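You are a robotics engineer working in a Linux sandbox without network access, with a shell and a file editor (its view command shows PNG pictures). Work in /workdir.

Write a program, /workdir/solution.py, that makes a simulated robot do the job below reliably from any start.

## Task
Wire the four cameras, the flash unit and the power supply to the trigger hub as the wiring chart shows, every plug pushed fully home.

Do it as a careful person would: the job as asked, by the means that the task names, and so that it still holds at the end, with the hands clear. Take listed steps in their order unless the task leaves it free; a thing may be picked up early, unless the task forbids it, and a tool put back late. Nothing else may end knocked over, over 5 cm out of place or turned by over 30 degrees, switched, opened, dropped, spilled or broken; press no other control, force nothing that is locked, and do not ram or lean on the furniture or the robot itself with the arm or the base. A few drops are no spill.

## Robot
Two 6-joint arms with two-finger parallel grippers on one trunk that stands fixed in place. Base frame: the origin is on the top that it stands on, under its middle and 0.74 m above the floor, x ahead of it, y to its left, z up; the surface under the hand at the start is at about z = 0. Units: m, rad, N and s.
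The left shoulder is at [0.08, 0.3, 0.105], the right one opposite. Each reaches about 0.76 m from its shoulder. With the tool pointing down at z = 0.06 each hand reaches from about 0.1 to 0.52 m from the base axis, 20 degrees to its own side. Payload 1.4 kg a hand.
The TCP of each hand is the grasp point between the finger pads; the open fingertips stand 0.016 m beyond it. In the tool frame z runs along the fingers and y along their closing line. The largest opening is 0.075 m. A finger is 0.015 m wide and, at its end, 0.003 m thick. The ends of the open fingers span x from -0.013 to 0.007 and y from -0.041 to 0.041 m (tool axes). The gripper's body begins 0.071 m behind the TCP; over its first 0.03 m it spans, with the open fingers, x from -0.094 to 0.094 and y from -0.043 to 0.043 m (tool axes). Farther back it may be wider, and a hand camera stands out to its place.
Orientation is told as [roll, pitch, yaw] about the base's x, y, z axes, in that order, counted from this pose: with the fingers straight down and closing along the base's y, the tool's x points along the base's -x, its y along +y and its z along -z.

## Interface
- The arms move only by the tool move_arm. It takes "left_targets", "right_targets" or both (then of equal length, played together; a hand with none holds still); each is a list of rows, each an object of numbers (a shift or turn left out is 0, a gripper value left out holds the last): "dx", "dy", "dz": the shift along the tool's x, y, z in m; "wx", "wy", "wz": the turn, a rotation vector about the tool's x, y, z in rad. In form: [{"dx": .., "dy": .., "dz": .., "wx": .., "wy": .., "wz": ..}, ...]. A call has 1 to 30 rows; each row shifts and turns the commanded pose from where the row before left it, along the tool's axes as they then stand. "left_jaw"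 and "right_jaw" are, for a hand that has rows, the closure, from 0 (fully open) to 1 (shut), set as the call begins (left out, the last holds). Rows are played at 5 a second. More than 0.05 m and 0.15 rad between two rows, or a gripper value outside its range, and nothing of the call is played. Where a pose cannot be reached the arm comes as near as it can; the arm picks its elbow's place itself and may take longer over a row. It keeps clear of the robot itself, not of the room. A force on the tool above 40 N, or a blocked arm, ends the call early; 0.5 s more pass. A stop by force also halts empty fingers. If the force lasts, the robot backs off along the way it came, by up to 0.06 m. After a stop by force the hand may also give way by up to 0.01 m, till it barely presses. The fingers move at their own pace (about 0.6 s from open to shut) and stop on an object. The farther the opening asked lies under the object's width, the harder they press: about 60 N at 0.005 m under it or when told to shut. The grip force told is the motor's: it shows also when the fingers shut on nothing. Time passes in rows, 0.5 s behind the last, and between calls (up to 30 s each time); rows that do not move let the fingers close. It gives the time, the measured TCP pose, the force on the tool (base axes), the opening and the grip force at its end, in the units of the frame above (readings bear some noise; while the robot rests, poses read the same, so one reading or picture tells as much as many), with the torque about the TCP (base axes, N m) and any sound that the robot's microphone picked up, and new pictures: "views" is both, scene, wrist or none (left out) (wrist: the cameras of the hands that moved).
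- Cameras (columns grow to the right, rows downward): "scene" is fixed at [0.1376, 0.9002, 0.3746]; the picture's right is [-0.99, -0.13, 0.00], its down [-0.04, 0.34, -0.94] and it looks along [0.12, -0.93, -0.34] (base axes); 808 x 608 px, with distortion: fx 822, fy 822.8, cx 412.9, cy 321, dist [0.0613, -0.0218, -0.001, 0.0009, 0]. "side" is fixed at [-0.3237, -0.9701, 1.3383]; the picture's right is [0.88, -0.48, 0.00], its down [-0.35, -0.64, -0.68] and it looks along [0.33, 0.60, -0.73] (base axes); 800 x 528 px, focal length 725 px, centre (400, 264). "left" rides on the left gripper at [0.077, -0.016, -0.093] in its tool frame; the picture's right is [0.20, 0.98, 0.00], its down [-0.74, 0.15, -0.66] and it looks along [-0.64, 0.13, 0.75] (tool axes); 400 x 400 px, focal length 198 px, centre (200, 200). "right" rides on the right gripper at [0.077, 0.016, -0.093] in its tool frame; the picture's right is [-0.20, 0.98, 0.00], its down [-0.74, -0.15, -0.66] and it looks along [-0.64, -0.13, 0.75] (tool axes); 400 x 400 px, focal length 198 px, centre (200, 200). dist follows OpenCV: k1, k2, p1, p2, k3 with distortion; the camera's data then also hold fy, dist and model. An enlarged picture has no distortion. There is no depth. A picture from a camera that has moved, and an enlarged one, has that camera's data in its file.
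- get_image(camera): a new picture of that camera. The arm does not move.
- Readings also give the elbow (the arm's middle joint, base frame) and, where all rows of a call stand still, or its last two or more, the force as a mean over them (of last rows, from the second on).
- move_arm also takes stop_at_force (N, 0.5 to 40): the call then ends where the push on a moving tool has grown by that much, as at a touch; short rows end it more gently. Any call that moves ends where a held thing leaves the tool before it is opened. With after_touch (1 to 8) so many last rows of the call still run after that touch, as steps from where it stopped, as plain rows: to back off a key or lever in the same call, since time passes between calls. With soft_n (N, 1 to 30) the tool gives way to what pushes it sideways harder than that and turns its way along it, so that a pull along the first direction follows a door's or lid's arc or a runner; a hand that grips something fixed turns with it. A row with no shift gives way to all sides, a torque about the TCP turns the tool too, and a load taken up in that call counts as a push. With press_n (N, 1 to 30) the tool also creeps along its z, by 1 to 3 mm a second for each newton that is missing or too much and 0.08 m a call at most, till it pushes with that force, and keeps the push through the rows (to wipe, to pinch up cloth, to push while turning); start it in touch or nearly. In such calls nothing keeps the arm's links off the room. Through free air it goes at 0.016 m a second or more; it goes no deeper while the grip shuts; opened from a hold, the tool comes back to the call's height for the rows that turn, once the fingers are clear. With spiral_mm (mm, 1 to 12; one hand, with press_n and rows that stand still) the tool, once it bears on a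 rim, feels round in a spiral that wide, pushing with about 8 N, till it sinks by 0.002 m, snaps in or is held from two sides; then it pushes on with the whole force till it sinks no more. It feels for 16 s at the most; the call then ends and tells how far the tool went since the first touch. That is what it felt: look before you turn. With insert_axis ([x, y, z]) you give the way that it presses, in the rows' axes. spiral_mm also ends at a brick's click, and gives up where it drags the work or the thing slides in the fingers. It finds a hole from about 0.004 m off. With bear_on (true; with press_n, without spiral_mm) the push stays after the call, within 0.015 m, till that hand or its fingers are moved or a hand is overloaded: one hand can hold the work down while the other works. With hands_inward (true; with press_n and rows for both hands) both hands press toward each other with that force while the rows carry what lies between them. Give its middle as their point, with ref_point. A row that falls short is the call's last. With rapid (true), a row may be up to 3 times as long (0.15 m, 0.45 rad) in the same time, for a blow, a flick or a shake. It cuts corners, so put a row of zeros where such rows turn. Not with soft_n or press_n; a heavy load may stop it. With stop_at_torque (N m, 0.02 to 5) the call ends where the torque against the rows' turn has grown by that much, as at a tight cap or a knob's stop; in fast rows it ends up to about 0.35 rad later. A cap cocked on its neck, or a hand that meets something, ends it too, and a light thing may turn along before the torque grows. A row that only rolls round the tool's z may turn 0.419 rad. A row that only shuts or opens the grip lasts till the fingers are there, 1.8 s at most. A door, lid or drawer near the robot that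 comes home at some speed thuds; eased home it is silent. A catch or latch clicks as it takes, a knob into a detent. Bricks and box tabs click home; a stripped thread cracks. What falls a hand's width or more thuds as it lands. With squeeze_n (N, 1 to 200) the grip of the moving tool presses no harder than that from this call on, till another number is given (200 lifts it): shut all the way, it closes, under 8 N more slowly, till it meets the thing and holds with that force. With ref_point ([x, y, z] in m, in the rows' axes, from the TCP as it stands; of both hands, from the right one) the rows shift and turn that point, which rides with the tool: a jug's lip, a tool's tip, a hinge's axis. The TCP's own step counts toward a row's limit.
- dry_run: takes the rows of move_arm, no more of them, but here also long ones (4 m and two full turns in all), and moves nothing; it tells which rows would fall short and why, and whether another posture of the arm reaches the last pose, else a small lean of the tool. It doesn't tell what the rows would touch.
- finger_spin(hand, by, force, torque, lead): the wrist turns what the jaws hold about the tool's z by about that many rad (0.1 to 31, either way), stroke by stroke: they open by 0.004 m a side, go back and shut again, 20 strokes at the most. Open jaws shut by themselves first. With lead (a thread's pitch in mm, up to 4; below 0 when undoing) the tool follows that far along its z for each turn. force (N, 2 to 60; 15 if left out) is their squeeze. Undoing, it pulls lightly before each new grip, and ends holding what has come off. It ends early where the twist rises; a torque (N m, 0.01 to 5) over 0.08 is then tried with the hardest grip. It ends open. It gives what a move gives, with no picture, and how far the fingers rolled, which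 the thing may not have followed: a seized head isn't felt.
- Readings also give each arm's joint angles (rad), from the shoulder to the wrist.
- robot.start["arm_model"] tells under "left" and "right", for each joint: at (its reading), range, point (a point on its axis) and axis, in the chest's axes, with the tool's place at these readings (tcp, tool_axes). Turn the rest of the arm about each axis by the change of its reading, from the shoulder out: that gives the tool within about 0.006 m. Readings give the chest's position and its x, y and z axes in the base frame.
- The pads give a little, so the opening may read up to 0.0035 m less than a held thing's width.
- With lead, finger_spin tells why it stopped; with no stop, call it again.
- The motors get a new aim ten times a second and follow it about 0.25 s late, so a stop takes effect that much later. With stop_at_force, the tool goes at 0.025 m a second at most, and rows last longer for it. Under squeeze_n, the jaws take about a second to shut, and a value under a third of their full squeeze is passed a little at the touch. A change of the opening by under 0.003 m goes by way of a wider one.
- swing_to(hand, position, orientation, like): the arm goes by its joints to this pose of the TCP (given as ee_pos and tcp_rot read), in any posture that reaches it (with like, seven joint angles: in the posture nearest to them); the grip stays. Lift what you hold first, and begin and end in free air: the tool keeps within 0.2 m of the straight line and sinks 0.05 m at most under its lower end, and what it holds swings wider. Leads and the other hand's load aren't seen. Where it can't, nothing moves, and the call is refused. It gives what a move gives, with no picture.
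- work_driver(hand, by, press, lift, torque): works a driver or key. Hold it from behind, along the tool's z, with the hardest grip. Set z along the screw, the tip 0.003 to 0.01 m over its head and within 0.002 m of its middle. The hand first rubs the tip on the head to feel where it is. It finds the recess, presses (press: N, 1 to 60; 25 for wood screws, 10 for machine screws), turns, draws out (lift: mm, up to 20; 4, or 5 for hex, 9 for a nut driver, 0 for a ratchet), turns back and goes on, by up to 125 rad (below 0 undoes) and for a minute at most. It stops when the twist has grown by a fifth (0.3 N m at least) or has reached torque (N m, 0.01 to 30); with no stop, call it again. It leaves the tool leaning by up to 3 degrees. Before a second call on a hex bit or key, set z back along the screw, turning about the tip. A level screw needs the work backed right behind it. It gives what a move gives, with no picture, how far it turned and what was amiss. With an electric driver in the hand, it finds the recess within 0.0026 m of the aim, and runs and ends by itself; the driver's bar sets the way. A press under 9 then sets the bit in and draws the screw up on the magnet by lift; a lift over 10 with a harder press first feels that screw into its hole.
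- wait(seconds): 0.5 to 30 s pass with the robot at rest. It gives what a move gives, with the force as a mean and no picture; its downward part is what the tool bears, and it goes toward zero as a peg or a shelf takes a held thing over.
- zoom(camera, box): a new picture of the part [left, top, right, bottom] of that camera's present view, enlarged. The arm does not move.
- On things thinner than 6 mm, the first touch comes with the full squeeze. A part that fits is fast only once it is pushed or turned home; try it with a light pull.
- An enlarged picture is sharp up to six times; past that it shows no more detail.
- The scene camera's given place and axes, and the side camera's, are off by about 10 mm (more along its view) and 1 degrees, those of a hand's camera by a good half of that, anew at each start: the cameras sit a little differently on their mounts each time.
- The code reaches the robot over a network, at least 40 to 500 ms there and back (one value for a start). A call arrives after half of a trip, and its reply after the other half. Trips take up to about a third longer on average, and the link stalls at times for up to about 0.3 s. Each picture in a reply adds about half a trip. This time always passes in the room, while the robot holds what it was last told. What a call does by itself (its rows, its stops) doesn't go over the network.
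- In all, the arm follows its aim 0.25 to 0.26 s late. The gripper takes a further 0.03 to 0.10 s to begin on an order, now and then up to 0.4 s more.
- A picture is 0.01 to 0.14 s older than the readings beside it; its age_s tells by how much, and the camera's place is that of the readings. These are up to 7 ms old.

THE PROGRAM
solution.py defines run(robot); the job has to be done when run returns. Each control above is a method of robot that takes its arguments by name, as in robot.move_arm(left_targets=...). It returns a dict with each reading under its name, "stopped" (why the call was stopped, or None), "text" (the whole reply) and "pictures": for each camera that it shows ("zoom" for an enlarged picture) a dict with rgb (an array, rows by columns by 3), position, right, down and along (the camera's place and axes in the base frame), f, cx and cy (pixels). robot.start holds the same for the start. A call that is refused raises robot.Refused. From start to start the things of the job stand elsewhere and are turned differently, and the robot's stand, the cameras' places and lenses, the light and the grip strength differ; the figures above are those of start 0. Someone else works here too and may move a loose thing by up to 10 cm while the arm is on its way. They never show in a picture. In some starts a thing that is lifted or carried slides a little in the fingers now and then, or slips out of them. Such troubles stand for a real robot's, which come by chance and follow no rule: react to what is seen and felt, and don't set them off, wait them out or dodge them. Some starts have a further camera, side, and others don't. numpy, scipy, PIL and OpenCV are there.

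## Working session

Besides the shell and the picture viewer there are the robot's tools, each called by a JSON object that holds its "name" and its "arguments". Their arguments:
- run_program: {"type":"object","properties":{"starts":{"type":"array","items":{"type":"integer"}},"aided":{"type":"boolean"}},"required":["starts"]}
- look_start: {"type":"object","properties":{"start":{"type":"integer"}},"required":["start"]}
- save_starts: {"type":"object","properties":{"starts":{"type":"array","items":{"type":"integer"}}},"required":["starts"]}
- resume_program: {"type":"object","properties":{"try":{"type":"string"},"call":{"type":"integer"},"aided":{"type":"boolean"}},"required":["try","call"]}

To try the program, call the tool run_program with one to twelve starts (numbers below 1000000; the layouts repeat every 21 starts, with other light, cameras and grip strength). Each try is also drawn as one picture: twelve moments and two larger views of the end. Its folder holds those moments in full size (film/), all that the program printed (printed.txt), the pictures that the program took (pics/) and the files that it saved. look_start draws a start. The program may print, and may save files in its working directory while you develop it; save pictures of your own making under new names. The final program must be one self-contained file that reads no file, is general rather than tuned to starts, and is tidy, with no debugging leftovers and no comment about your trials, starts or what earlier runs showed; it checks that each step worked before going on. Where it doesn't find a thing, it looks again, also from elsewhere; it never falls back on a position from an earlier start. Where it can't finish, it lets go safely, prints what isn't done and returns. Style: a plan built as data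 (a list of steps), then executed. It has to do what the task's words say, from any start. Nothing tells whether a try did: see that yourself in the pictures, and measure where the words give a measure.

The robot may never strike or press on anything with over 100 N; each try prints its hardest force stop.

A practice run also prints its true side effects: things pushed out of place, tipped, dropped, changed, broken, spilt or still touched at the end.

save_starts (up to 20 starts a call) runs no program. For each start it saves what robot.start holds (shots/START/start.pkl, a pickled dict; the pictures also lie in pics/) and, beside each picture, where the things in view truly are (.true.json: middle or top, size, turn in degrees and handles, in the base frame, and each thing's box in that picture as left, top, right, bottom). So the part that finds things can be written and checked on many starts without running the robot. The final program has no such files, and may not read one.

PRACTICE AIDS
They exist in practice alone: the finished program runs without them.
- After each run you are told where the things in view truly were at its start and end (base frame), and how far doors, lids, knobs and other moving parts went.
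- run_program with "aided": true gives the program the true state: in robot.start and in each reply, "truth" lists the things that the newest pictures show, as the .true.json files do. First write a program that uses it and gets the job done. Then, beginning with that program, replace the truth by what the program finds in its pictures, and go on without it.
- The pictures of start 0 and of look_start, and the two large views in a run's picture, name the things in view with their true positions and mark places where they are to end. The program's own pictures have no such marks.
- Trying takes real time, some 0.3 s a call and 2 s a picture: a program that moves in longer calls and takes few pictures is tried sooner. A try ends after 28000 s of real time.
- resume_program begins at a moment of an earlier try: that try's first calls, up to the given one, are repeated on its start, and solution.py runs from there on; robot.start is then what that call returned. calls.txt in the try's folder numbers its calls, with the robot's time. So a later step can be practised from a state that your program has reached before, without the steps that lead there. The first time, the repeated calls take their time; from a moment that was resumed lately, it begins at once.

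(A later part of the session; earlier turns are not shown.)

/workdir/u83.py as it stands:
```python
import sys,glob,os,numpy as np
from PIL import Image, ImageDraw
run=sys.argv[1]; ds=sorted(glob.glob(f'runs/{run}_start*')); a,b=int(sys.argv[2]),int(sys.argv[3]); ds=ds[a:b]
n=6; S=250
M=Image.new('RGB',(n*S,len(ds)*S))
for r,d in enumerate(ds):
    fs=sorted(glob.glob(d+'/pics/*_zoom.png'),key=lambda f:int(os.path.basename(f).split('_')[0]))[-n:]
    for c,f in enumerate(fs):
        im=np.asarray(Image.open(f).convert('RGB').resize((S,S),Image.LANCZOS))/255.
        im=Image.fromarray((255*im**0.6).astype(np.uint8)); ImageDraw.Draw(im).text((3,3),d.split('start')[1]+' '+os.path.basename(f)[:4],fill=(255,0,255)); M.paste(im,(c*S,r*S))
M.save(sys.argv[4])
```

```bash
cd /workdir && sed -n 900,1400p solution.py
```

```text
    for (corners, _, edges, outward), covers, count in ((hulls[0], (1, 3), 120), (hulls[1], (0, 3), 40)):
        ends = np.r_[0, np.cumsum(np.linalg.norm(edges, axis=1))]
        where = np.interp((np.arange(count) + 0.5) / count * ends[-1], ends, np.arange(len(ends)))
        edge = where.astype(int)
        on_edge = corners[edge] + (where - edge)[:, None] * (np.roll(corners, -1, axis=0) - corners)[edge]
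        pixels = view.project(apply(pose, on_edge))
        shown = np.all([np.sum((pixels[:, None] - hulls[k][1]) * hulls[k][3], axis=2).max(axis=1) > 1
                        for k in covers], axis=0)
        points.append(on_edge[shown])
        normals.append(outward[edge][shown])
    return np.concatenate(points), np.concatenate(normals)


def fit_plug(views, kind, guess, spread, reach=2.0):
    """Move a plug's outline onto the edges in the views. Gives its pose and how well that fits.

    spread tells how far the guess may be off, along and about the plug's own axes;
    edges draw the outline from about reach mm away.
    """
    images = [cv2.GaussianBlur(np.log(view.rgb.astype(np.float32) + 15), (0, 0), 1.0) for view in views]
    change, offsets = np.zeros(6), np.linspace(-2.5, 2.5, 41)
    for width in np.r_[np.geomspace(reach, 0.25, 14), 0.25, 0.25]:
        pose, rows, targets, weights, fits = guess @ nudge(change), [], [], [], []
        for view, image in zip(views, images):
            points, normals = plug_outline(view, kind, pose)
            pixels = view.project(apply(pose, points))
            scale = view.focal * MM / np.linalg.norm(pose[:3, 3] - view.eye)
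            lines = (pixels[:, None] + normals[:, None] * (offsets * width * scale)[:, None]).astype(np.float32)
            free = cv2.remap(view.free, lines, None, cv2.INTER_LINEAR) > 0.99
            profile = cv2.remap(image, lines, None, cv2.INTER_LINEAR, borderMode=cv2.BORDER_REPLICATE)
            slope = np.linalg.norm(np.gradient(profile, offsets * width, axis=1), axis=2)
            edge = free * slope ** 2 / (slope ** 2 + 0.6 ** 2)
            pull = edge ** 2 * np.exp(-offsets ** 2 / 2)
            moves = [view.project(apply(guess @ nudge(change + 1e-5 * axis), points)) - pixels
                     for axis in np.eye(6)]
            rows.append(np.sum(np.array(moves) * normals, axis=2).T / 1e-5 / scale)
            targets.append(pull @ offsets * width / (pull.sum(axis=1) + 1e-9))
            weights.append(free[:, 20] * pull.max(axis=1) / (pull.max(axis=1) + 0.1) / (0.5 + width) ** 2)
            fits.append(edge[free[:, 20], 16:25].max(axis=1))
        rows, targets, weights, fits = map(np.concatenate, (rows, targets, weights, fits))
        prior = 1 / np.square(spread)
        change = change + np.linalg.solve(rows.T * weights @ rows + np.diag(prior),
                                          rows.T @ (weights * targets) - prior * change)
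    return guess @ nudge(change), float(fits.mean()) if len(fits) > 10 else 0.0


def align(view, earlier, place):
    """Shift a view so that it shows the lettering over a socket's place just where an earlier view does."""
    pitch, reach, label = 0.1 * MM, 30, place + 0.02 * UP
    points = grid(label, np.outer(np.arange(-90, 91) * pitch, UP), np.outer(np.arange(-160, 161) * pitch, LEFT))
    then, now = (ndimage.gaussian_laplace(colours.sum(axis=2), 3) * ndimage.binary_erosion(seen, iterations=12)
                 for colours, seen in (earlier.unwarp(points), view.unwarp(points)))
    up, left = (np.array(peak(cv2.matchTemplate(np.pad(now, reach), then, cv2.TM_CCORR))) - reach) * pitch
    view.centre = view.centre + view.project(label + (0, left, up)) - view.project(label)


def find_plug(view, plug):
    """The pose of a loose plug in a close view of where it should be, or None."""
    kind, middle = plug.kind, plug.middle[:2]
    found = TableMap([view], middle - 0.055, middle + 0.055, 0.8 * MM, 0.007).plugs(kind, 0.3)
    guesses = [other.pose for other in found if np.linalg.norm(other.middle - plug.middle) < 0.025][:2]
    rolls = [(np.eye(4), 1.0)] + [(frame(0.003 * UP, turn(np.pi / 2 * AHEAD)), 0.8)] * (kind is DATA)
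    colour = sum(lead_colours(view.rgb.astype(np.float32), view.free > 0.5).values())
    inside = np.array(list(itertools.product(np.linspace(-0.9, -0.1, 9), *[np.linspace(-0.3, 0.3, 5)] * 2)))
    best, most = None, 0
    for guess, (roll, trust) in itertools.product(guesses + [level(plug.pose)], rolls):
        pose, fit = fit_plug([view], kind, guess @ roll, (0.003, 0.003, 0.002, 0.2, 0.08, 0.1), 3.0)
        pixels = view.project(apply(pose, inside * (BODY, kind.width, kind.height)))
        score = trust * fit * np.mean(ndimage.map_coordinates(colour, pixels.T[::-1], order=1) > 0.3) ** 3
        off = np.linalg.norm(apply(pose, -BODY / 2 * AHEAD) - plug.middle)
        if score > 0.2 and off < 0.025 and score / (1 + (off / 0.015) ** 2) > most:
            best, most = pose, score / (1 + (off / 0.015) ** 2)
    return best


def cable_evidence(view, plug, kind, points):
    """From -0.5 to 0.5, how much a close view of a plug shows a cable of this kind at a grid of points."""
    evidence = (lead_colours(view.rgb.astype(np.float32), view.free > 0.5)[kind] - 0.5) * view.free
    for part in plug_parts(plug.kind):
        cv2.fillConvexPoly(evidence, cv2.convexHull(view.project(apply(plug.pose, part)).astype(np.int32)), 0)
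    return ndimage.map_coordinates(evidence, view.project(points).T[::-1], order=1).T


def cable_across(view, plug, start, end, height):
    """Whether a cable runs across a plug's axis between two places on it, at about this height over it."""
    aside = np.outer((1, -1), plug.kind.width / 2 + np.linspace(0.004, 0.012, 5)).ravel()
    along = np.arange(start, end, 0.001)
    points = apply(level(plug.pose), grid(height * UP, np.outer(aside, LEFT), np.outer(along, AHEAD)))
    clear_of_row = points[..., 0] < -0.018
    return any((cable_evidence(view, plug, kind, points) * clear_of_row).max(axis=1).min() > 0.3 for kind in KINDS)


def cable_as_seen(view, plug, kind, course):
    """The part of a cable's course near a plug, shifted to where a close view of the plug shows it."""
    near = course[np.linalg.norm(course[:, :2] - plug.middle[:2], axis=1) < 0.075]
    steps = np.linspace(-0.02, 0.02, 21)
    shifts = grid(0, np.outer(steps, AHEAD), np.outer(steps, LEFT)).reshape(-1, 3)
    scores = cable_evidence(view, plug, kind, near + shifts[:, None]).sum(axis=1)
    best = np.argmax(scores - np.linalg.norm(shifts, axis=1) / 0.008)
    return near + shifts[best] if scores[best] > -0.5 else near[:0]


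# ---------------------------------------------------------------- handling a plug

TRAVEL_HEIGHT, CARRY_HEIGHT, AISLE = 0.11, 0.085, -0.05
HOVER = 0.07 * UP  # from a grasp to where the hand looks at the plug
LIFT = 0.012 * UP  # enough to pass over the plugs on the table
FINGER_ROOM = 10 * MM  # by how much the fingers open wider than a plug
EMPTY = 0.3 * MM  # shut fingers read less than this with nothing between them
LIGHT_PUSH, LAST_PUSH = 4, 18  # N
FLEX = 0.28 * MM  # what the arm yields for each newton of push, unseen by its readings
SEARCH = [(0, 0), (0, 0), (0, -1.5), (0, 1.5), (1.5, 0), (-1.5, 0), (0, 0), (1.6, 1.6), (-1.6, -1.6),
          (-1.6, 1.6), (1.6, -1.6), (0, 3), (0, -3), (3, 0), (-3, 0)]  # mm left and up
SLIDES = [(0, 0, 0), (5, 0, 0), (-5, 0, 0), (0, -4, 0), (0, 4, -0.2), (0, 2, -0.3),
          (0, -4, 0.2)]  # how a plug may move in the fingers: mm ahead, mm up and its tilt
ASKEW = [(out, tilt, yaw) for out, tilt in ((1, 0), (5, 0), (5, -0.2), (7, -0.35), (8, -0.5), (8, -0.65))
         for yaw in (-0.3, -0.15, 0, 0.15, 0.3)]  # how a plug may hang in its socket: mm out, its tilt and its turn
FIXTURES = [((0, ROW_ENDS[0], -1), (0.09, ROW_ENDS[1], 0.085)),  # the devices
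            ((-0.009, ROW_ENDS[0], -1), (0.09, ROW_ENDS[1], 0.045)),  # a margin for fingers that reach the table
            ((-0.002, ROW_ENDS[0], -1), (0.09, FLASH.y + 0.035, 0.13)),  # the flash unit
            ((CHART_DEPTH - 0.03, -0.26, -1), (0.3, 0.26, 0.4))]  # the chart
PLUGGED_SIZES = np.array([(37, 9, 7), (60, 4, 7)]) * MM  # length, half width and half height: plug, stiff end of cable


@dataclass(frozen=True)
class Grasp:
    """A way to hold a plug. The fingers lean forward, which keeps them off the devices."""
    pitch: float
    back: float  # how far behind the body's front the fingers' near corners take hold
    yaw: float = 0.0

    def tool(self, kind):
        """The tool's frame in the plug's."""
        corner = (-self.back, 0, -kind.height / 2 + 1.2 * MM)
        return tool_pose(corner, (0, self.pitch, self.yaw)) @ frame(-FINGERTIP)


PLUGGING_GRASPS = [Grasp(-0.5, 0.026), Grasp(-0.6, 0.026)]
BODY_GRASPS = [Grasp(-0.5, 0.026), Grasp(-0.25, 0.022), Grasp(0, 0.02), Grasp(0, 0.008, np.pi),
               Grasp(-0.4, 0.003, np.pi)]
CABLE_GRASPS = [Grasp(pitch, back, yaw) for yaw in (0, 0.4, -0.4, 0.8, -0.8)
                for back in (0.05, 0.063, 0.076) for pitch in (-0.5, 0)]
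CABLE_GRASPS += [Grasp(-0.5, 0.09, yaw) for yaw in (0, 0.4, -0.4)]


def clearance(tool, opening, filled):
    """How far the gripper stays from the devices, the plugs that are in and the start of their cables."""
    fingers = np.linspace(*finger_sections(opening)[:, :, 1::2], 9)
    fingers = np.linspace(fingers[:, :, 0], fingers[:, :, 1], 5)
    fingers = np.linspace(fingers[:, :, :-1], fingers[:, :, 1:], 7).reshape(-1, 3)
    roots = [(-0.084, FINGERTIP[1] + y, -0.049) for y in np.linspace(-1, 1, 9) * (opening / 2 + 0.023)]
    body = list(itertools.product(np.linspace(-0.094, 0.094, 9), np.linspace(-0.043, 0.043, 5), [-0.071]))
    points = apply(tool, np.r_[fingers, roots, body])
    boxes = FIXTURES + [(socket.place - size, socket.place + size * (0, 1, 1))
                        for socket in filled for size in PLUGGED_SIZES]
    return min(np.maximum(low - points, points - high).max(axis=1).min() for low, high in boxes)


def room_to_take(kind, pose, filled, grasp=PLUGGING_GRASPS[0]):
    return clearance(pose @ grasp.tool(kind), kind.width + FINGER_ROOM, filled)


def gap(points, others):
    """How near two sets of points come to each other, seen from above."""
    return np.linalg.norm(points[:, None, :2] - others[:, :2], axis=2).min(initial=1)


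def side_steps(tool, reach, cables, margin, goal):
    """Shifts back and across from a grasp, the best first, at which fingers and plug miss the hanging cables.

    reach is how far the plug stands out ahead of the fingers. There are none if no cable is near.
    """
    ahead, corner = np.cross(tool[:3, 1], UP), apply(tool, FINGERTIP)
    spine = corner + np.outer(np.linspace(0, reach, 12), ahead)
    if gap(spine, cables) > margin + 0.012:
        return []
    # Fingers that slide in from behind would shove a cable that crosses there against the plug.
    crossed_behind = gap(corner - np.outer(np.linspace(0.008, 0.035, 10), ahead), cables) < 0.004
    onward = unit(goal[:3, 3] - tool[:3, 3])

    def cost(step):
        back, across = step
        return (0.1 * np.linalg.norm(back) + 0.2 * np.linalg.norm(across) - 0.1 * across @ onward
                - min(gap(spine + back + across, cables), margin))

    return sorted(itertools.product(np.outer([0] if crossed_behind else np.arange(0, 0.065, 0.005), -ahead),
                                    np.outer(np.linspace(-0.021, 0.021, 15), tool[:3, 1])), key=cost)


def above(pose, height):
    return shifted(pose, max(height - pose[2, 3], 0) * UP)


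def path(start, goal, height):
    """Poses that lead up, along in front of the devices, and down to the goal."""
    ends = above(start, height), above(goal, height)
    aisle = [shifted(end, min(AISLE - end[0, 3], 0) * AHEAD) for end in ends]
    return [ends[0], *aisle, ends[1], goal]


@dataclass
class Seat:
    """How a plug and the hand stood when the plug had been pushed home."""
    worker: object
    tool: np.ndarray
    plug: np.ndarray
    fit: float = 0.0  # how well the plug showed there; 0 as long as it has only been felt
    view: View = None  # the picture in which it showed

    def matches(self, pose, fit):
        """Whether a plug that is seen at this pose is still home."""
        depth, (shift, *_, tilt, swing) = pose[0, 3], np.abs(difference(pose, self.plug))
        if self.fit and (shift > 0.4 * MM or swing > 0.035 or depth < -1.3 * MM):
            return False
        return depth > -2.5 * MM and max(abs(heading(pose)), tilt) < 0.044 and fit > max(0.7 * self.fit, 0.45)


class Worker:
    """A hand that takes plugs from the table and pushes them home."""

    def __init__(self, hand):
        self.hand = hand
        self.kind = None
        self.held = None  # the held plug's frame in the tool's
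        self.depth = 0.0  # the x at which this hand has felt the devices' faces

    def look(self, pose, half=42):
        """An enlarged picture of a plug's surroundings."""
        return mask_fingers(self.hand.close_up(apply(pose, -BODY / 2 * AHEAD), half), self.hand.opening)

    def hover(self, kind, tool):
        """Go, ready to close on a plug, to above this pose."""
        self.kind = kind
        self.hand.settle(*path(self.hand.pose, shifted(tool, HOVER), TRAVEL_HEIGHT), opening=kind.width + FINGER_ROOM)

    # ------------------------------------------------------------ taking

    def find(self, plug, grasp):
        """Look from close above for a loose plug. Gives its pose, or None, and the view."""
        self.hover(plug.kind, level(plug.pose) @ grasp.tool(plug.kind))
        view = self.look(plug.pose, 45)
        return find_plug(view, plug), view

    def part_cables(self, pose, tool, back, across):
        """Come down clear of the hanging cables and push them off the plug, first sideways and then ahead."""
        hand, width = self.hand, self.kind.width + FINGER_ROOM
        top = apply(pose, plug_parts(self.kind)[0])[:, 2].max()
        back = unit(back) * max(np.linalg.norm(back) - 0.02, 0)  # the fingers are shorter than a plug
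        over = shifted(tool, back + (top + 0.003 - apply(tool, FINGERTIP)[2]) * UP)
        hand.grip(0)
        hand.glide(shifted(tool, HOVER + back + across), shifted(over, across), over, step=0.01)
        if back.any():
            hand.grip(width + 0.006)
            hand.move(shifted(tool, back + 0.005 * UP), shifted(tool, 0.005 * UP), step=0.008)
        hand.grip(width)

    def take(self, pose, grasp, side_step, crossed, leeway):
        """Close the fingers on the plug below the hand and lift it, by way of a side step if there is one.

        leeway is by how much the fingers may be stopped above their place.
        """
        hand, tool = self.hand, grasp.tool(self.kind)

        def resting(pose):
            """The level pose that is as high as the plug where the fingers hold it."""
            rise = np.clip(-0.02 * pose[2, 0], self.kind.height / 2 - 0.0015 - pose[2, 3], 0.005)
            return shifted(level(pose), rise * UP)

        if side_step:
            self.part_cables(pose, resting(pose) @ tool, *side_step)
        beyond = np.zeros(3)
        for _ in range(3):
            goal = resting(pose) @ tool
            hand.glide(shifted(goal, beyond), step=0.02)
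            beyond = np.clip(beyond + 0.8 * (goal - hand.pose)[:3, 3], -0.005, 0.005)
            view = self.look(pose)
            seen, fit = fit_plug([view], self.kind, pose, (0.002, 0.002, 0.0015, 0.1, 0.04, 0.06))
            pose = seen if fit > 0.3 else pose
            off = (inverse(resting(pose)) @ hand.pose @ inverse(tool))[:3, 3]
            if np.linalg.norm(off * (1, 0.6, 1)) < 0.0025:
                break
        else:
            if np.any(np.abs(off) > (0.008, 0.008, 0.0055)) or off[2] > leeway:
                raise Trouble("something is in the fingers' way")
        self.held = inverse(tool) @ frame(-off * (1, 0, 1))
        hand.grip(0)
        if hand.opening > self.kind.width + 0.5 * MM:
            self.take_higher()
        if not EMPTY < hand.opening < self.kind.width + 0.5 * MM:
            raise Trouble("the fingers did not get hold of the plug alone")
        self.lift(resting(pose), side_step, crossed)

    def lift(self, pose, side_step, crossed):
        """Lift the held plug from a pose. One that is crossed by a cable is first drawn out from under it."""
        back, across = side_step or np.zeros((2, 3))
        drawn, shifts = -0.035 * pose[:3, 0], [LIFT]
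        tool = pose @ inverse(self.held)
        if crossed and np.linalg.norm(back) < 0.03 and self.hand.can_reach([shifted(tool, drawn + 0.2 * LIFT)]):
            back, shifts = drawn, [drawn + 0.2 * LIFT, drawn + LIFT]
        if side_step:
            shifts += [back + LIFT, back + across + LIFT + min(AISLE - self.tip[0] - back[0], 0) * AHEAD]
        self.hand.move(*(shifted(tool, shift) for shift in shifts), step=0.01)

    def take_higher(self):
        """Close the fingers again, over a cable that lies beside the plug."""
        hand = self.hand
        plug = hand.pose @ self.held
        hand.grip(hand.opening + 0.006)
        hand.glide(shifted(hand.pose, 0.005 * UP))
        self.held = inverse(hand.pose) @ plug
        hand.grip(0)

    def holds(self, width):
        return abs(self.hand.opening - width + 1.2 * MM) < 1.3 * MM

    def slide(self, view=None):
        """By how much a view shows the plug to have moved in the fingers."""
        view = view or self.look(self.hand.pose @ self.held)
        fits = [fit_plug([view], self.kind, view.tool @ self.held @ nudge([x * MM, 0, z * MM, 0, tilt, 0]),
                         (0.002, 0.0004, 0.002, 0.015, 0.05, 0.01)) for x, z, tilt in SLIDES]
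        pose, _ = max(fits, key=lambda option: option[1] + 0.1 * (option is fits[0]))
        return inverse(view.tool @ self.held) @ pose

    def measure_held(self, view=None):
        """Find out how the plug sits in the fingers."""
        def size(slide):
            return np.linalg.norm(slide[:3, 3]) + 0.015 * np.linalg.norm(turn_vector(slide))

        if not self.holds(self.kind.width):
            raise Trouble("the fingers do not hold the plug by its sides")
        slide, higher = self.slide(view), shifted(self.hand.pose, 0.015 * UP)
        if size(slide) > 0.0022 and self.hand.route([higher]):  # edges behind the plug may have misled the fit
            self.hand.move(higher, step=0.01)
            slide = min(slide, self.slide(), key=size)
        self.held = self.held @ slide

    def carry(self, pose):
        """Bring the held plug to a pose."""
        self.hand.move(*path(self.hand.pose, pose @ inverse(self.held), CARRY_HEIGHT), step=0.025)

    def lay_down(self, pose):
        """Bring the lifted plug to a pose on the table near by."""
        goal = shifted(pose, 0.002 * UP) @ inverse(self.held)
        self.hand.move(shifted(goal, LIFT), goal, step=0.012)

    def put_back(self, lifted):
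        """Take the plug, if it is still held, back down to where the hand had just lifted it."""
        if self.hand.opening > EMPTY:
            way = path(self.hand.pose, lifted, CARRY_HEIGHT) if self.hand.pose[2, 3] > 0.035 else []
            self.hand.move(*way, shifted(lifted, -0.8 * LIFT), step=0.025)

    def lay_flat(self, first_side, filled):
        """Tip a lifted plug that stood on its narrow side so far that it falls flat when it is let go."""
        plug = self.hand.pose @ self.held
        for side in (first_side, -first_side):
            goals = [shifted(plug, height * UP) @ frame(rotation=turn(roll * side * AHEAD)) @ inverse(self.held)
                     for height, roll in ((0.013, 0), (0.013, 0.8), (0, 0.8))]
            if clearance(goals[-1], 0.03, filled) > 0.002 and self.hand.can_reach(goals):
                self.hand.move(*goals, step=0.012)
                return True
        return False

    def let_go(self):
        """Open the fingers a little and draw them back."""
        hand, self.held = self.hand, None
        hand.grip(min(hand.opening + FINGER_ROOM, 0.035))
        hand.move(shifted(hand.pose, -0.03 * hand.pose[:3, 2]), step=0.02)

    # ------------------------------------------------------------ plugging in

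    def tool_at(self, tip):
        """The tool's pose at which the held plug points straight at the row with its tip there."""
        return frame(tip - self.kind.tip * AHEAD) @ inverse(self.held)

    @property
    def tip(self):
        return apply(self.hand.pose @ self.held, self.kind.tip * AHEAD)

    def check_hold(self, socket, view=None):
        self.measure_held(view)
        if clearance(frame(socket.place) @ inverse(self.held), self.hand.opening, ()) < 0.0005:
            raise Trouble("the plug sits too deep in the fingers")

    def sight(self, socket):
        """Look at a socket over the held plug. Gives the eye's place and the ray, 1 long in x."""
        hand, place = self.hand, socket.place + self.depth * AHEAD
        eye = (inverse(self.held) @ hand.chain.mount)[:3, 3] - self.kind.tip * AHEAD
        over = np.array([-0.010 - self.kind.tip, 0, 0.015]) - eye
        hand.settle(self.tool_at(place - eye - over * (0.012 - eye[0]) / over[0]), step=0.02, laden=True)
        view = self.look(hand.pose @ self.held @ frame(0.01 * AHEAD), 36)
        self.check_hold(socket, view)
        pitch = 0.1 * MM
        steps = np.arange(-140, 141) * pitch
        points = grid(socket.place, np.outer(steps, UP), np.outer(steps, LEFT))
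        likeness, _ = socket_likeness(view, points, socket.kind, pitch)
        best = peak(likeness * np.exp(-np.sum((points - socket.place) ** 2, axis=2) / 0.009 ** 2))
        ray = (points[best] if likeness[best] > 0.3 else socket.place) - view.eye
        return view.eye, ray / ray[0]

    def line_up(self, tip):
        for _ in range(3):
            self.hand.settle(self.tool_at(tip), step=0.005, laden=True)
            if np.linalg.norm((self.tip - tip)[1:]) < 1.0 * MM:
                break

    def press(self, aim, force):
        """Give the plug a short push, from an aim at which it just touches. Tells how deep its tip then is."""
        newton = self.hand.lean(AHEAD, apply(self.held, self.kind.tip * AHEAD))
        rise = np.linspace(LIGHT_PUSH, force, int((force - LIGHT_PUSH) / 3) + 2)
        self.hand.play([aim + push * newton for push in (*rise, *rise[::-1])])
        return self.tip[0] - LIGHT_PUSH * FLEX

    def push(self, place):
        """Push the plug at this place of the face. Tells whether it snapped in."""
        hand, point = self.hand, apply(self.held, self.kind.tip * AHEAD)
        self.line_up(place - 0.005 * AHEAD)
        newton = hand.lean(AHEAD, point)
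        way = hand.plan([self.tool_at(place + 0.0015 * AHEAD)], step=0.0013)
        hand.snapped = False
        hand.play(hand.shiver(way + [way[-1] + push * newton for push in np.linspace(0.5, 2.5, 5)], point))
        touched = self.press(way[-1], LIGHT_PUSH + 1)
        if self.press(way[-1], 13) < touched + 1.2 * MM and not hand.snapped:
            self.depth = touched
        else:
            with contextlib.suppress(Trouble):  # a hard push may be ended as a blocked arm
                for force in (18, 22, 26, 28, 30):
                    if not hand.snapped:
                        self.press(way[-1], force)
        if hand.snapped:
            return True
        for pull in (0, 4, 8, 14, 20):
            hand.ramp(way[0] - pull * newton)
            if self.tip[0] < self.depth - 0.001:
                break
        return False

    def push_home(self):
        """Push a plug on until it goes no deeper, since it snaps in a little before it is home."""
        hand = self.hand
        hand.ramp(hand.angles)
        for _ in range(3):
            before = self.tip[0]
            with contextlib.suppress(Trouble):  # a hard push may be ended as a blocked arm
                self.press(hand.aim, LAST_PUSH)
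            hand.ramp(hand.angles)
            if self.tip[0] < before + 0.5 * MM:
                break

    def plug_in(self, socket):
        """Carry the held plug to its socket and push it home."""
        self.check_hold(socket)
        self.carry(frame(socket.place - (self.kind.tip + 0.03) * AHEAD))
        self.check_hold(socket)
        for number, (left, up) in enumerate(SEARCH):
            if number % 3 == 0:
                eye, ray = self.sight(socket)
            if self.push(eye + ray * (self.depth - eye[0]) + (0, left * MM, up * MM)):
                self.push_home()
                return Seat(self, self.hand.pose, self.hand.pose @ self.held)
        raise Trouble(f"the plug did not go into {socket.name}")

    # ------------------------------------------------------------ checking

    def see_seat(self, kind, seat):
        """The pose of a plug in its socket, and how well that fits."""
        self.hover(kind, seat.tool)
        view, loose = self.look(seat.plug, 36), 0.0003 if seat.fit else 0.002
        if seat.fit:
            align(view, seat.view, seat.plug[:3, 3])
        else:
            seat.view = view
        pose, fit = fit_plug([view], kind, seat.plug, (0.002, 0.002, loose, 0.03, 0.05, 0.06))
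        if fit < 0.8 or not seat.matches(pose, fit):
            guesses = [seat.plug @ nudge([0, 0, 0, 0, tilt, yaw]) @ frame(-out * MM * AHEAD)
                       for out, tilt, yaw in ASKEW]
            other = max((fit_plug([view], kind, guess, (0.002, 0.001, 0.001, 0.05, 0.1, 0.08)) for guess in guesses),
                        key=lambda option: option[1])
            pose, fit = other if other[1] > fit + 0.08 else (pose, fit)
        return pose, fit

    def press_again(self, seat, pose):
        """Straighten the plug below the hand, which is seen at this pose, and push it home.

        One that only dangles by its tip is laid on the table instead. Tells whether the plug is in.
        """
        hand, moved, pinch = self.hand, difference(pose, seat.plug), frame(-0.02 * AHEAD)
        self.held, hand.snapped = inverse(seat.tool) @ seat.plug, False
        turned = turn(np.clip(moved[3:], (0, -0.15, -0.4), (0, 0.05, 0.4))) @ seat.plug[:3, :3]
        tool = frame((pose @ pinch)[:3, 3], turned) @ inverse(self.held @ pinch)
        hand.settle(shifted(tool, 0.03 * UP), tool, step=0.02)
        hand.grip(0)
        if not self.holds(self.kind.width):
            return False
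        if moved[4] < -0.25:
            down = (0.012 - apply(tool, FINGERTIP)[2]) * UP
            hand.move(shifted(tool, -0.03 * AHEAD), shifted(tool, down - 0.045 * AHEAD), step=0.012)
            return False
        hand.move(shifted(seat.tool, min(moved[0], 0) * AHEAD), step=0.002)
        aim = hand.angles_at(seat.tool)
        with contextlib.suppress(Trouble):  # a hard push may be ended as a blocked arm
            for force in (12, 19, 24, 29):
```

```bash
cd /workdir && python u83.py 054 0 6 v/c.png; python u83.py 054 6 12 v/d.png; sed -n 1400,1961p solution.py
```

```text
            for force in (12, 19, 24, 29):
                self.press(aim, force)
                if hand.snapped or (force >= 19 and hand.pose[0, 3] > seat.tool[0, 3] - 1 * MM):
                    break
        hand.ramp(hand.angles)
        if hand.snapped:
            self.push_home()
        elif hand.pose[0, 3] < seat.tool[0, 3] - 2 * MM:
            raise Trouble("the plug did not go home again")
        return True


# ---------------------------------------------------------------- the job

# Poses of the left hand in the base frame; the right hand's are their mirror images.
ROW_LOOKS = [((0.33, 0.34, 0.13), (0, -0.25, -0.35)), ((0.31, 0.26, 0.09), (0, -0.45, 0.25)),
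             ((0.30, 0.20, 0.20), (0, -0.40, -0.45)), ((0.33, 0.14, 0.09), (0.2, -0.45, 0)),
             ((0.30, 0.06, 0.13), (-0.2, -0.3, 0.5)), ((0.32, 0.0, 0.09), (0, -0.45, -0.5))]
TABLE_LOOKS = [((0.28, 0.03, 0.13), (0, 0, -1.4)), ((0.28, 0.15, 0.15), (0, 0, -1.4)),
               ((0.28, 0.28, 0.15), (0, 0, -1.4)), ((0.28, 0.41, 0.15), (0, 0, -1.3))]
PARKED = ((0.30, 0.38, 0.15), (0, 0, -0.3))
OTHER_LOOKS = [(0, 0, 0), (0.04, 0.04, -0.01), (-0.02, -0.04, -0.02), (0.03, 0.09, 0)]  # shifts for looking again
CHART_LOOKS = [tool_pose((-0.11, y, 0.23), (0, -0.7, 0)) for y in (0.14, 0.07)]  # in the row's frame
FINGER_BOX = (100, 80, 300, 280)
TABLE_AREA = ((-0.34, -0.62), (0.09, 0.62))
DROOP = ((-0.17, -0.145, -0.075, -0.045), (0.003, 0.010, 0.043, SOCKET_HEIGHT))  # x and z along a plugged-in cable


def station(hand, look, shift=0):
    """The true pose of a hand that is sent to a look."""
    position, angles = look
    mirror = np.array([1, hand.side, 1])
    pose = tool_pose((np.array(position) + shift) * mirror, np.array(angles) * mirror * hand.side)
    return hand.chain.true_pose(hand.chain.solve(pose, hand.chain.home))


class Wire:
    """A connection that the chart asks for. Seen from above, its cable will hang as half an ellipse."""

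    def __init__(self, name, device, port):
        self.name, self.kind, self.port = name, port.kind, port
        self.sockets = sorted((device, port), key=lambda socket: -socket.y)
        self.middle = np.array([-BODY - RELIEF, (device.y + port.y) / 2])
        half = abs(device.y - port.y) / 2
        self.axes = np.array([np.sqrt(2 * (CABLE_LENGTH / np.pi) ** 2 - half ** 2), half])
        turns = np.linspace(0, np.pi, 70)
        self.loop = self.middle + self.axes * np.c_[-np.sin(turns), np.cos(turns)]

    def course(self, filled):
        """Points along which the lead hangs when these sockets are filled."""
        ends = [socket.y for socket in self.sockets if socket in filled]
        straight = np.arange(0, BODY + RELIEF if len(ends) == 2 else 0.11, 0.005)
        points = np.array([(-x, y) for y in ends for x in straight]).reshape(-1, 2)
        points = np.r_[points, self.loop] if len(ends) == 2 else points
        return np.c_[points, np.interp(points[:, 0], *DROOP)]

    def blocks(self, plug):
        """Whether this wire's plugs leave the fingers no room to take a loose one."""
        return room_to_take(plug.kind, plug.pose, self.sockets) < min(0.003, room_to_take(plug.kind, plug.pose, ()))

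    def strain(self, other):
        """From 0 on, how taut this wire's cable and another's would be if they were hooked together."""
        return max(np.ptp([socket.y for socket in self.sockets + other.sockets]) - 0.3, 0) / 0.025

    def hindrance(self, plug):
        """How much harder this wire makes it to take a loose plug."""
        inside = np.linalg.norm((plug.middle[:2] - self.middle) / self.axes) < 1
        return (3 * self.blocks(plug) + covered(plug.pose, self.course(self.sockets))
                + covered(plug.pose, self.loop[self.loop[:, 0] < -0.12]) + 0.15 * inside)


def covered(pose, cables):
    """From 1 for a plug right under cables to 0 for one well away from them."""
    return np.exp(-(gap(apply(pose, np.outer(np.linspace(-0.045, 0.005, 8), AHEAD)), cables) / 0.022) ** 2)


def buried(pose, cables):
    """Whether cables come down on a plug, so that the fingers cannot get under them."""
    return gap(apply(pose, np.outer(np.linspace(-BODY, 0, 8), AHEAD)), cables[cables[:, 2] < 0.03]) < 0.01


def pairings(items):
    """Every way to split an even number of items into pairs."""
    if not items:
        yield []
    for k in range(1, len(items)):
        for rest in pairings(items[1:k] + items[k + 1:]):
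            yield [(items[0], items[k]), *rest]


@dataclass
class Lead:
    """A lead as it was first found on the table."""
    plugs: list  # from left to right
    trail: np.ndarray

    def overlaps(self, other):
        """Whether this lead's cable runs into the other's loop, so that the two may be hooked together."""
        loop = other.trail.astype(np.float32)
        return max(cv2.pointPolygonTest(loop, point.tolist(), True) for point in self.trail) > 0.004


def pair_up(table, plugs):
    """Sort plugs of one kind into leads, by their cables and by how they lie."""
    plugs = sorted(plugs, key=lambda plug: -plug.middle[1])
    arrivals = [table.follow(plug, plugs) for plug in plugs]
    costs, trails = {}, {}
    for i, j in itertools.combinations(range(len(plugs)), 2):
        (forth, trail), (back, other_trail) = arrivals[i][j], arrivals[j][i]
        beside = inverse(plugs[i].pose) @ plugs[j].pose
        unusual = np.hypot(beside[0, 3], abs(beside[1, 3]) - 0.068)
        costs[i, j] = min((forth + back) / 2, 25) + min(unusual / 0.004, 8)
        trails[i, j] = trail if forth < back else other_trail
    best = min(pairings(list(range(len(plugs)))), key=lambda pairs: sum(costs[pair] for pair in pairs))
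    return [Lead([plugs[i], plugs[j]], trails[i, j]) for i, j in best]


def find_leads(table):
    """All the leads on the table."""
    leads = []
    for kind in KINDS:
        count = sum(socket.kind is kind for socket in SOCKETS)
        plugs = table.plugs(kind)[:count]
        if len(plugs) < count:
            raise Trouble(f"a {kind.name} plug is not to be seen")
        leads += pair_up(table, plugs)
    return leads


def best_order(wires, leads):
    """The wires with a lead for each, so that few loose plugs get covered by cables and no cable is drawn taut."""
    covers = np.array([[sum(map(wire.hindrance, lead.plugs)) for lead in leads] for wire in wires])
    drag = np.array([[((wire.middle[1] - np.mean([plug.middle[1] for plug in lead.plugs])) / 0.1) ** 2
                      if lead.plugs[0].kind is wire.kind else np.inf for lead in leads] for wire in wires])
    numbers = np.arange(len(wires))
    orders = np.array(list(itertools.permutations(numbers)))
    earlier, later = np.triu_indices(len(wires), 1)
    options = []
    for choice in orders[np.isfinite(drag[numbers, orders].sum(axis=1))]:
        costs = covers[orders[:, earlier], choice[orders[:, later]]].sum(axis=1)
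        strain = sum(wires[i].strain(wires[j]) for i, j in zip(earlier, later)
                     if leads[choice[i]].overlaps(leads[choice[j]]))
        options.append((costs.min() + drag[numbers, choice].sum() + strain, orders[costs.argmin()], choice))
    _, order, choice = min(options, key=lambda option: option[0])
    return {wires[i]: leads[choice[i]] for i in order}


def apart(pose, other):
    """How far a plug's middle moves from one pose to the other, with something added for its turn."""
    middles = apply(pose, -BODY / 2 * AHEAD), apply(other, -BODY / 2 * AHEAD)
    return np.linalg.norm(middles[0] - middles[1]) + 0.02 * abs(wrap(heading(pose) - heading(other)))


def mismatch(plug, found):
    """How unlikely it is that something found on the table is this plug."""
    moved = apart(plug.pose, found.pose)
    return (min(moved / 0.005, 2.5) + (moved / 0.07) ** 2) * (1 if plug.seen else 0.3) + 20 * max(0.75 - found.score, 0)


class Job:
    """The steps of the job. Each tells whether it is done or has to be run again."""

    def __init__(self, robot):
        self.hands = [Hand(robot, name) for name in ("left", "right")]
        self.workers = [Worker(hand) for hand in self.hands]
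        self.gripper = {}  # for each hand, a full view in which its open gripper is marked
        self.wires = []
        self.hooked = set()  # wires whose leads overlap though they go to opposite sides of the hub
        self.hub_first = []  # those of them that lay so that their ends for the hub go in first
        self.loose = {}  # the plug on the table for each socket that is empty
        self.filled = {}  # the seat of the plug in each other socket
        self.table, self.table_changed = None, False
        self.doubted = []  # where a closer look showed no plug

    def cables(self, filled):
        return np.concatenate([wire.course(filled) for wire in self.wires])

    def wire_at(self, socket):
        return next(wire for wire in self.wires if socket in wire.sockets)

    # ------------------------------------------------------------ looking

    def park(self, hand):
        if hand.route([above(hand.pose, TRAVEL_HEIGHT), station(hand, PARKED)]) is None:
            hand.ramp(hand.last_high)
        hand.move(above(hand.pose, TRAVEL_HEIGHT))
        hand.move(station(hand, PARKED), opening=FULL_OPENING)

    def look_at_chart(self, hand):
        """Views that have the chart's labels between the open fingers."""
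        views = []
        for goal in CHART_LOOKS:
            if hand.can_reach([goal]):
                hand.move(goal)
                views.append(mask_gripper(hand.view(), self.gripper[hand]))
        self.park(hand)
        return views

    def survey(self, attempt):
        """Calibrate the hands, find the sockets and read the chart."""
        views, close, tips, table = [], [], {}, []
        for hand in self.hands:
            full, zoomed = [], []
            hand.chain.world = np.eye(4)
            hand.move(station(hand, ((0.33, 0.3, 0.14), (0, 0, 0))), opening=FULL_OPENING)
            for look in ROW_LOOKS + TABLE_LOOKS:
                hand.settle(station(hand, look, OTHER_LOOKS[attempt]))
                full.append(hand.view())
                zoomed.append(hand.view(FINGER_BOX))
            self.park(hand)
            full[0].free = (~ndimage.binary_dilation(gripper_silhouette(full), iterations=3)).astype(np.float32)
            self.gripper[hand] = full[0]
            tips[hand.chain] = fingertip_rays(zoomed)
            close += zoomed[:len(ROW_LOOKS)]
            table += full[len(ROW_LOOKS):]
            views += [mask_gripper(view, full[0]) for view in full + zoomed[:len(ROW_LOOKS)]]
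        find_row(Calibration(views, tips), close)
        for view in self.gripper.values():
            mask_fingers(view, FULL_OPENING)
        sockets = camera_sockets(views)
        views += self.look_at_chart(self.hands[0])
        wires = [Wire("the power supply", SUPPLY, HUB_POWER), Wire("the flash unit", FLASH, HUB_FLASH)]
        wires += [Wire(f"the {colour} camera", sockets[colour], port)
                  for colour, port in zip(chart_order(views), HUB_PORTS)]
        self.table = TableMap(table, *TABLE_AREA)
        leads = best_order(wires, find_leads(self.table))
        self.wires = list(leads)
        self.hooked = {wire for one, other in itertools.combinations(wires, 2) for wire in (one, other)
                       if one.strain(other) > 0 and leads[one].overlaps(leads[other])}
        self.loose = {socket: plug for wire, lead in leads.items() for socket, plug in zip(wire.sockets, lead.plugs)}
        self.hub_first = list(filter(self.begins_at_hub, self.wires))
        return True

    def scan(self, attempt):
        """Look the table over again, unless nothing has changed since the last time."""
        if not self.table_changed:
            return
        views = []
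        for hand in self.hands:
            for look in reversed(TABLE_LOOKS):
                goal = station(hand, look, OTHER_LOOKS[attempt // 2 % len(OTHER_LOOKS)])
                hand.move(above(hand.pose, TRAVEL_HEIGHT), goal, opening=FULL_OPENING)
                views.append(mask_gripper(hand.view(), self.gripper[hand]))
            self.park(hand)
        self.track(views)

    def track(self, views):
        """Find the loose plugs again, and tell which is which by where each lay before."""
        self.table, self.table_changed = TableMap(views, *TABLE_AREA), False
        for kind in KINDS:
            known = [plug for plug in self.loose.values() if plug.kind is kind]
            hints = [(plug, 1.15) for plug in known] + [(plug, 0.65) for plug in self.doubted if plug.kind is kind]
            found = self.table.plugs(kind, hints=hints)[:len(known) + 3] if known else []
            costs = [[mismatch(plug, other) for other in found] + [8 if plug.seen else 12] * len(known)
                     for plug in known]
            for i, j in zip(*linear_sum_assignment(np.reshape(costs, (len(known), len(found) + len(known))))):
                if j < len(found):
                    known[i].pose, known[i].score, known[i].seen = found[j].pose, found[j].score, True

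    # ------------------------------------------------------------ choosing

    def begins_at_hub(self, wire):
        """Whether a lead's end for the hub goes in first, lest the other end drag it into a hook."""
        return (wire in self.hooked
                and np.sign(wire.port.y) * (wire.port.y - self.loose[wire.port].middle[1]) < 0.045)

    def next_sockets(self, wire):
        """The sockets with which a wire can go on, the better one first.

        A plug that is carried past its partner would turn the lead over.
        """
        empty = [socket for socket in wire.sockets if socket in self.loose]
        if len(empty) == 1:
            return empty
        if wire in self.hub_first or self.begins_at_hub(wire):
            return [wire.port]
        outward, cost = {}, {}
        for side, socket, other in zip((1, -1), empty, empty[::-1]):
            plug, partner = self.loose[socket], self.loose[other]
            awkward = ((room_to_take(plug.kind, plug.pose, self.filled) < 0.002)
                       + 0.5 * (room_to_take(partner.kind, partner.pose, [socket]) < 0.004)
                       + 0.6 * covered(partner.pose, wire.course([socket])))
            outward[socket] = side * (socket.y - plug.middle[1])
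            cost[socket] = abs(outward[socket] - 0.06) + max(-outward[socket], 0) + 0.2 * awkward
        least = min(-0.02, max(outward.values()))
        return [socket for socket in sorted(empty, key=cost.get) if outward[socket] >= least]

    def can_bring(self, worker, grasp, plug, goal, room=0.002):
        """Whether a hand can take a plug in this way and bring it to a goal."""
        start, end = level(plug.pose) @ grasp.tool(plug.kind), goal @ grasp.tool(plug.kind)
        if (room_to_take(plug.kind, level(plug.pose), self.filled, grasp) < room
                or clearance(end, plug.kind.width, ()) < 0.004):
            return False
        to_socket = path(start, end, CARRY_HEIGHT) + [shifted(end, HOVER)]
        onward = to_socket if end[2, 3] > 0.035 else [shifted(end, LIFT), end]
        return worker.hand.can_reach(path(worker.hand.pose, start, TRAVEL_HEIGHT) + onward)

    def way(self, plug, goal, grasps):
        """The first hand and grasp with which a plug can be brought to a goal, or None.

        Grasps that have failed on this plug come last.
        """
        middle = apply(inverse(self.hands[0].chain.world), (plug.middle + goal[:3, 3]) / 2)
        workers = sorted(self.workers, key=lambda worker: -worker.hand.side * middle[1])
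        return next(((worker, grasp) for grasp in sorted(grasps, key=plug.failed.count) for worker in workers
                     if self.can_bring(worker, grasp, plug, goal)), None)

    def hemmed_in(self, socket):
        """Whether drawing a socket's plug back would lay its cable across a plug of another lead."""
        behind = apply(self.loose[socket].pose, np.outer(np.linspace(-0.085, -BODY, 12), AHEAD))
        return any(gap(plug.middle[None], behind) < 0.02
                   for other, plug in self.loose.items() if other not in self.wire_at(socket).sockets)

    def rest(self, socket, middle):
        """How far beside its lead's other end a socket's plug lies there, and which way its cable will turn it."""
        plug = self.loose[socket]
        partner = next(other for other in self.wire_at(socket).sockets if other != socket)
        side = np.sign(socket.y - partner.y)
        if partner in self.loose:
            return (side * (middle - self.loose[partner].middle)[1],
                    heading(plug.pose) + 5 * (middle - plug.middle) @ level(plug.pose)[:3, 1])
        beside = side * (middle[1] - partner.y)
        return beside, side * np.clip(4.9 * beside - 9.6 * middle[0] - 0.8, -0.3, 1.6)

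    def better_spots(self, socket, coming):
        """Poses near that of a socket's plug from which it will be easy to take in its turn, the best first.

        coming are further sockets that will be filled before it.
        """
        plug, spots = self.loose[socket], []
        earlier = itertools.takewhile(lambda wire: socket not in wire.sockets, self.wires)
        filled_then = {*self.filled, *coming, *(other for wire in earlier for other in wire.sockets)}
        cables, cables_then = self.cables(self.filled), self.cables(filled_then)
        others = np.reshape([other.middle for other in self.loose.values() if other is not plug], (-1, 3))
        clutter = ndimage.uniform_filter(sum(self.table.lying.values()), 25)
        for x, y in itertools.product(np.arange(-0.22, -0.055, 0.0125), np.arange(-0.1, 0.11, 0.0125)):
            middle = np.array([x, np.clip(plug.middle[1], -0.35, 0.35) + y, plug.kind.height / 2])
            shift = middle - plug.middle
            beside, angle = self.rest(socket, middle)
            pose, sprung = plug_pose(middle, np.clip(angle, -0.8, 0.8)), plug_pose(middle - 0.3 * shift, angle)
            trail = plug.middle + np.outer(np.linspace(0.3, 1, 12), shift)
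            crossing = max(min(gap(plug.middle[None], cables), 0.015) - gap(trail, cables), 0)
            cost = (np.linalg.norm(shift) / 0.05 + 0.5 * abs(angle) + crossing / 0.003 + covered(sprung, cables_then)
                    + max(0.06 - beside, 0, beside - 0.24) / 0.02 + 3 * self.table.at(clutter, middle[None])[0]
                    + 4 * np.exp(-(gap(trail, others) / 0.035) ** 2))
            if np.linalg.norm(shift) > 0.025:
                spots.append((cost, pose, sprung))
        doubtful = []
        for _, pose, sprung in sorted(spots, key=lambda spot: spot[0]):
            if all(room_to_take(plug.kind, end, filled_then) > 0.006 for end in (pose, sprung)):
                if (not any(buried(end, cables_then) for end in (pose, sprung))
                        and self.way(Plug(plug.kind, sprung), frame(socket.place), PLUGGING_GRASPS)):
                    yield pose
                else:
                    doubtful.append(pose)
        yield from doubtful

    # ------------------------------------------------------------ doing

    def side_step(self, hand, grasp, plug, goal, view, attempt):
        """The best side step that a hand can make in taking a plug, or None if it needs none."""
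        tool = level(plug.pose) @ grasp.tool(plug.kind)
        reach = grasp.back + plug.kind.tip if goal[2, 3] > 0.035 else 0.02
        cables = np.concatenate([cable_as_seen(view, plug, wire.kind, wire.course(self.filled)) for wire in self.wires])
        for back, across in side_steps(tool, reach, cables, 0.016 + 0.004 * (attempt % 4), goal):
            start = shifted(tool, back + across)
            if np.allclose(start, tool) or (clearance(start, plug.kind.width, self.filled) > 0
                                            and hand.can_reach([shifted(start, HOVER), start, tool])):
                return back, across
        return None

    def take(self, worker, grasp, plug, goal, attempt):
        """Take a loose plug, if a closer look shows it as it seemed to lie."""
        expected, self.table_changed = plug.pose, True
        pose, view = worker.find(plug, grasp)
        if pose is None or min(self.loose.values(), key=lambda other: apart(other.pose, pose)) is not plug:
            self.doubted = self.doubted[-2:] + [Plug(plug.kind, expected)]
            plug.seen = False
            raise Trouble("the plug is no longer where it was seen")
        plug.pose = pose
        if apart(pose, expected) > 0.02 or not self.can_bring(worker, grasp, plug, goal, room=0.001):
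            self.table_changed = False
            if apart(pose, expected) > 0.003:
                raise Trouble("the plug lies otherwise than it seemed")
            plug.failed += (grasp,)
            raise Trouble("the plug cannot be reached in this way")
        overhung = gap(plug.middle[None], self.cables(self.filled)) < 0.05
        if (grasp.back < BODY and plug.moves < 3 and not (plug.pinned or overhung)
                and cable_across(view, plug, -BODY, -0.003, 0.007)):
            plug.pinned, self.table_changed = True, False
            raise Trouble("a cable lies across the plug")
        plug.seen, self.doubted = False, []
        side_step = self.side_step(worker.hand, grasp, plug, goal, view, attempt)
        # A cable that hangs over the plug shows farther ahead than it is.
        crossed = cable_across(view, plug, -0.024, plug.kind.tip + (0.04 if overhung else 0.003), 0.003)
        # A cable on which the fingers stand would be carried to the socket with the plug.
        leeway = 2 * MM if (side_step or crossed) and goal[2, 3] > 0.035 and len(plug.failed) < 3 else np.inf
        try:
            worker.take(pose, grasp, side_step, crossed, leeway)
        except Trouble:
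            plug.failed += (grasp,)
            raise

    def rearrange(self, socket, coming=(), by_cable=False):
        """Move a socket's plug to where it is easier to take. One that is pinned is drawn out by its cable."""
        plug = self.loose[socket]
        grasps = CABLE_GRASPS + BODY_GRASPS if by_cable or plug.pinned else BODY_GRASPS + CABLE_GRASPS
        for goal in itertools.islice(self.better_spots(socket, coming), len(plug.failed) % 4, 24, 4):
            way = self.way(plug, goal, grasps)
            if way:
                worker, grasp = way
                self.take(worker, grasp, plug, goal, 0)
                worker.lay_down(goal)
                plug.pose, plug.moves, plug.pinned = goal, plug.moves + 1, False
                return
        self.table_changed = True
        raise Trouble("no hand can take the plug as it lies")

    def fill(self, socket, worker, grasp, attempt):
        """Take a socket's plug and push it home. Tells whether it is in, rather than just laid flat."""
        plug = self.loose[socket]
        self.take(worker, grasp, plug, frame(socket.place), attempt)
        for end in set(self.wire_at(socket).sockets) & set(self.loose):
            self.loose[end].seen = False
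        if plug.kind is DATA and worker.holds(DATA.height) and worker.lay_flat((-1) ** attempt, self.filled):
            return False
        lifted = worker.hand.pose
        try:
            seat = worker.plug_in(socket)
        except Trouble:
            worker.put_back(lifted)
            raise
        self.filled[socket] = seat
        del self.loose[socket]
        worker.let_go()
        self.make_sure(socket)
        return True

    def make_room(self, attempt, wire):
        """Move aside the other leads' plugs that this wire would block or bury; one that is hemmed in is plugged in."""
        self.scan(attempt)
        others = {socket: plug for socket, plug in self.loose.items() if socket not in wire.sockets}
        blocked = ([socket for socket, plug in others.items() if wire.blocks(plug)]
                   or [socket for socket, plug in others.items()
                       if plug.moves < 2 and buried(plug.pose, wire.course(wire.sockets))])
        if not blocked:
            return True
        socket = blocked[attempt % len(blocked)]
        way = (attempt < 3 and self.hemmed_in(socket) and socket in self.next_sockets(self.wire_at(socket))
               and self.way(others[socket], frame(socket.place), PLUGGING_GRASPS))
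        if way:
            self.fill(socket, *way, attempt)
        else:
            self.rearrange(socket, coming=wire.sockets)
        return False

    def connect(self, attempt, wire, count):
        """Plug in an end of a wire, after which so many of its two are in."""
        if sum(socket in self.filled for socket in wire.sockets) >= count:
            return True
        self.scan(attempt)
        sockets = self.next_sockets(wire)
        socket = sockets[attempt // 4 % len(sockets)]
        way = self.way(self.loose[socket], frame(socket.place), PLUGGING_GRASPS)
        if attempt % 4 == 3 or way is None or (self.loose[socket].pinned and attempt < 10):
            self.rearrange(socket, by_cable=attempt % 8 == 3)
            return False
        return self.fill(socket, *way, attempt)

    def make_sure(self, socket):
        """Look at a plug that is in, and push it home again unless it stands as it should."""
        seat = self.filled[socket]
        for _ in range(3):
            pose, fit = seat.worker.see_seat(socket.kind, seat)
            if seat.matches(pose, fit):
                if not seat.fit:
                    seat.plug, seat.fit = pose, fit
                return
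            pressed = seat.worker.press_again(seat, pose if fit > 0.5 else seat.plug)
            seat.worker.let_go()
            seat.fit = 0 if pressed else seat.fit
        if not pressed:
            del self.filled[socket]
            self.loose[socket] = Plug(socket.kind, frame((-0.04, socket.y, 0)), seen=False)
            self.table_changed = True
            raise Trouble(f"the plug has come out of {socket.name}")

    def inspect(self, attempt):
        """Make sure of every plug, after putting back any that has come out."""
        if not all(self.connect(attempt, wire, count) for wire in self.wires for count in (1, 2)):
            return False
        for worker in self.workers:
            for socket in sorted(self.filled, key=lambda socket: socket.y * worker.hand.side):
                if self.filled[socket].worker is worker:
                    self.make_sure(socket)
            self.park(worker.hand)
        return True

    def clear_hands(self):
        """Let go of what is held and take both hands out of the way, if need be by way of the open table."""
        for worker in self.workers:
            hand = worker.hand
            for attempt in range(5):
                try:
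                    if worker.held is not None:
                        worker.let_go()
                    if attempt:
                        hand.move(shifted(hand.pose, (np.clip(-0.1 - hand.pose[0, 3], -0.03, 0.03), 0, 0.005)))
                    if np.linalg.norm(difference(station(hand, PARKED), hand.pose)[:3]) > 0.03:
                        self.park(hand)
                    break
                except Trouble as trouble:
                    print(trouble)


@dataclass
class Step:
    text: str
    action: object
    arguments: tuple = ()
    attempts: int = 16
    needed: bool = True


def attempt_step(job, step):
    """Run a step till it is done. Tells whether it was."""
    for attempt in range(step.attempts):
        try:
            if step.action(attempt, *step.arguments):
                return True
        except Trouble as trouble:
            print(f"{step.text}: {trouble}")
        finally:
            job.clear_hands()
    return False


def execute(job, plan):
    """Do the steps in turn. Tells whether all that are needed have been done."""
    for number, step in enumerate(plan):
        if not attempt_step(job, step) and step.needed:
            print("Not done:", "; ".join(left.text for left in plan[number:] if left.needed))
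            return False
    return True


def wiring_plan(job):
    """The steps for the leads, one after the other; but hooked leads get their first ends plugged in together."""
    plan, together = [], job.hub_first
    for wire in job.wires:
        for begun in together[together.index(wire):] if wire in together else [wire]:
            plan += [Step(f"make room for the lead of {begun.name}", job.make_room, (begun,), attempts=7, needed=False),
                     Step(f"plug in one end of the lead of {begun.name}", job.connect, (begun, 1))]
        plan.append(Step(f"plug in the other end of the lead of {wire.name}", job.connect, (wire, 2)))
    return plan + [Step("make sure that every plug is still home", job.inspect)]


def run(robot):
    job = Job(robot)
    survey = Step("find the sockets, the chart and the leads, to wire the hub", job.survey, attempts=3)
    if execute(job, [survey]) and execute(job, wiring_plan(job)):
        print("All six leads are plugged in.")
```

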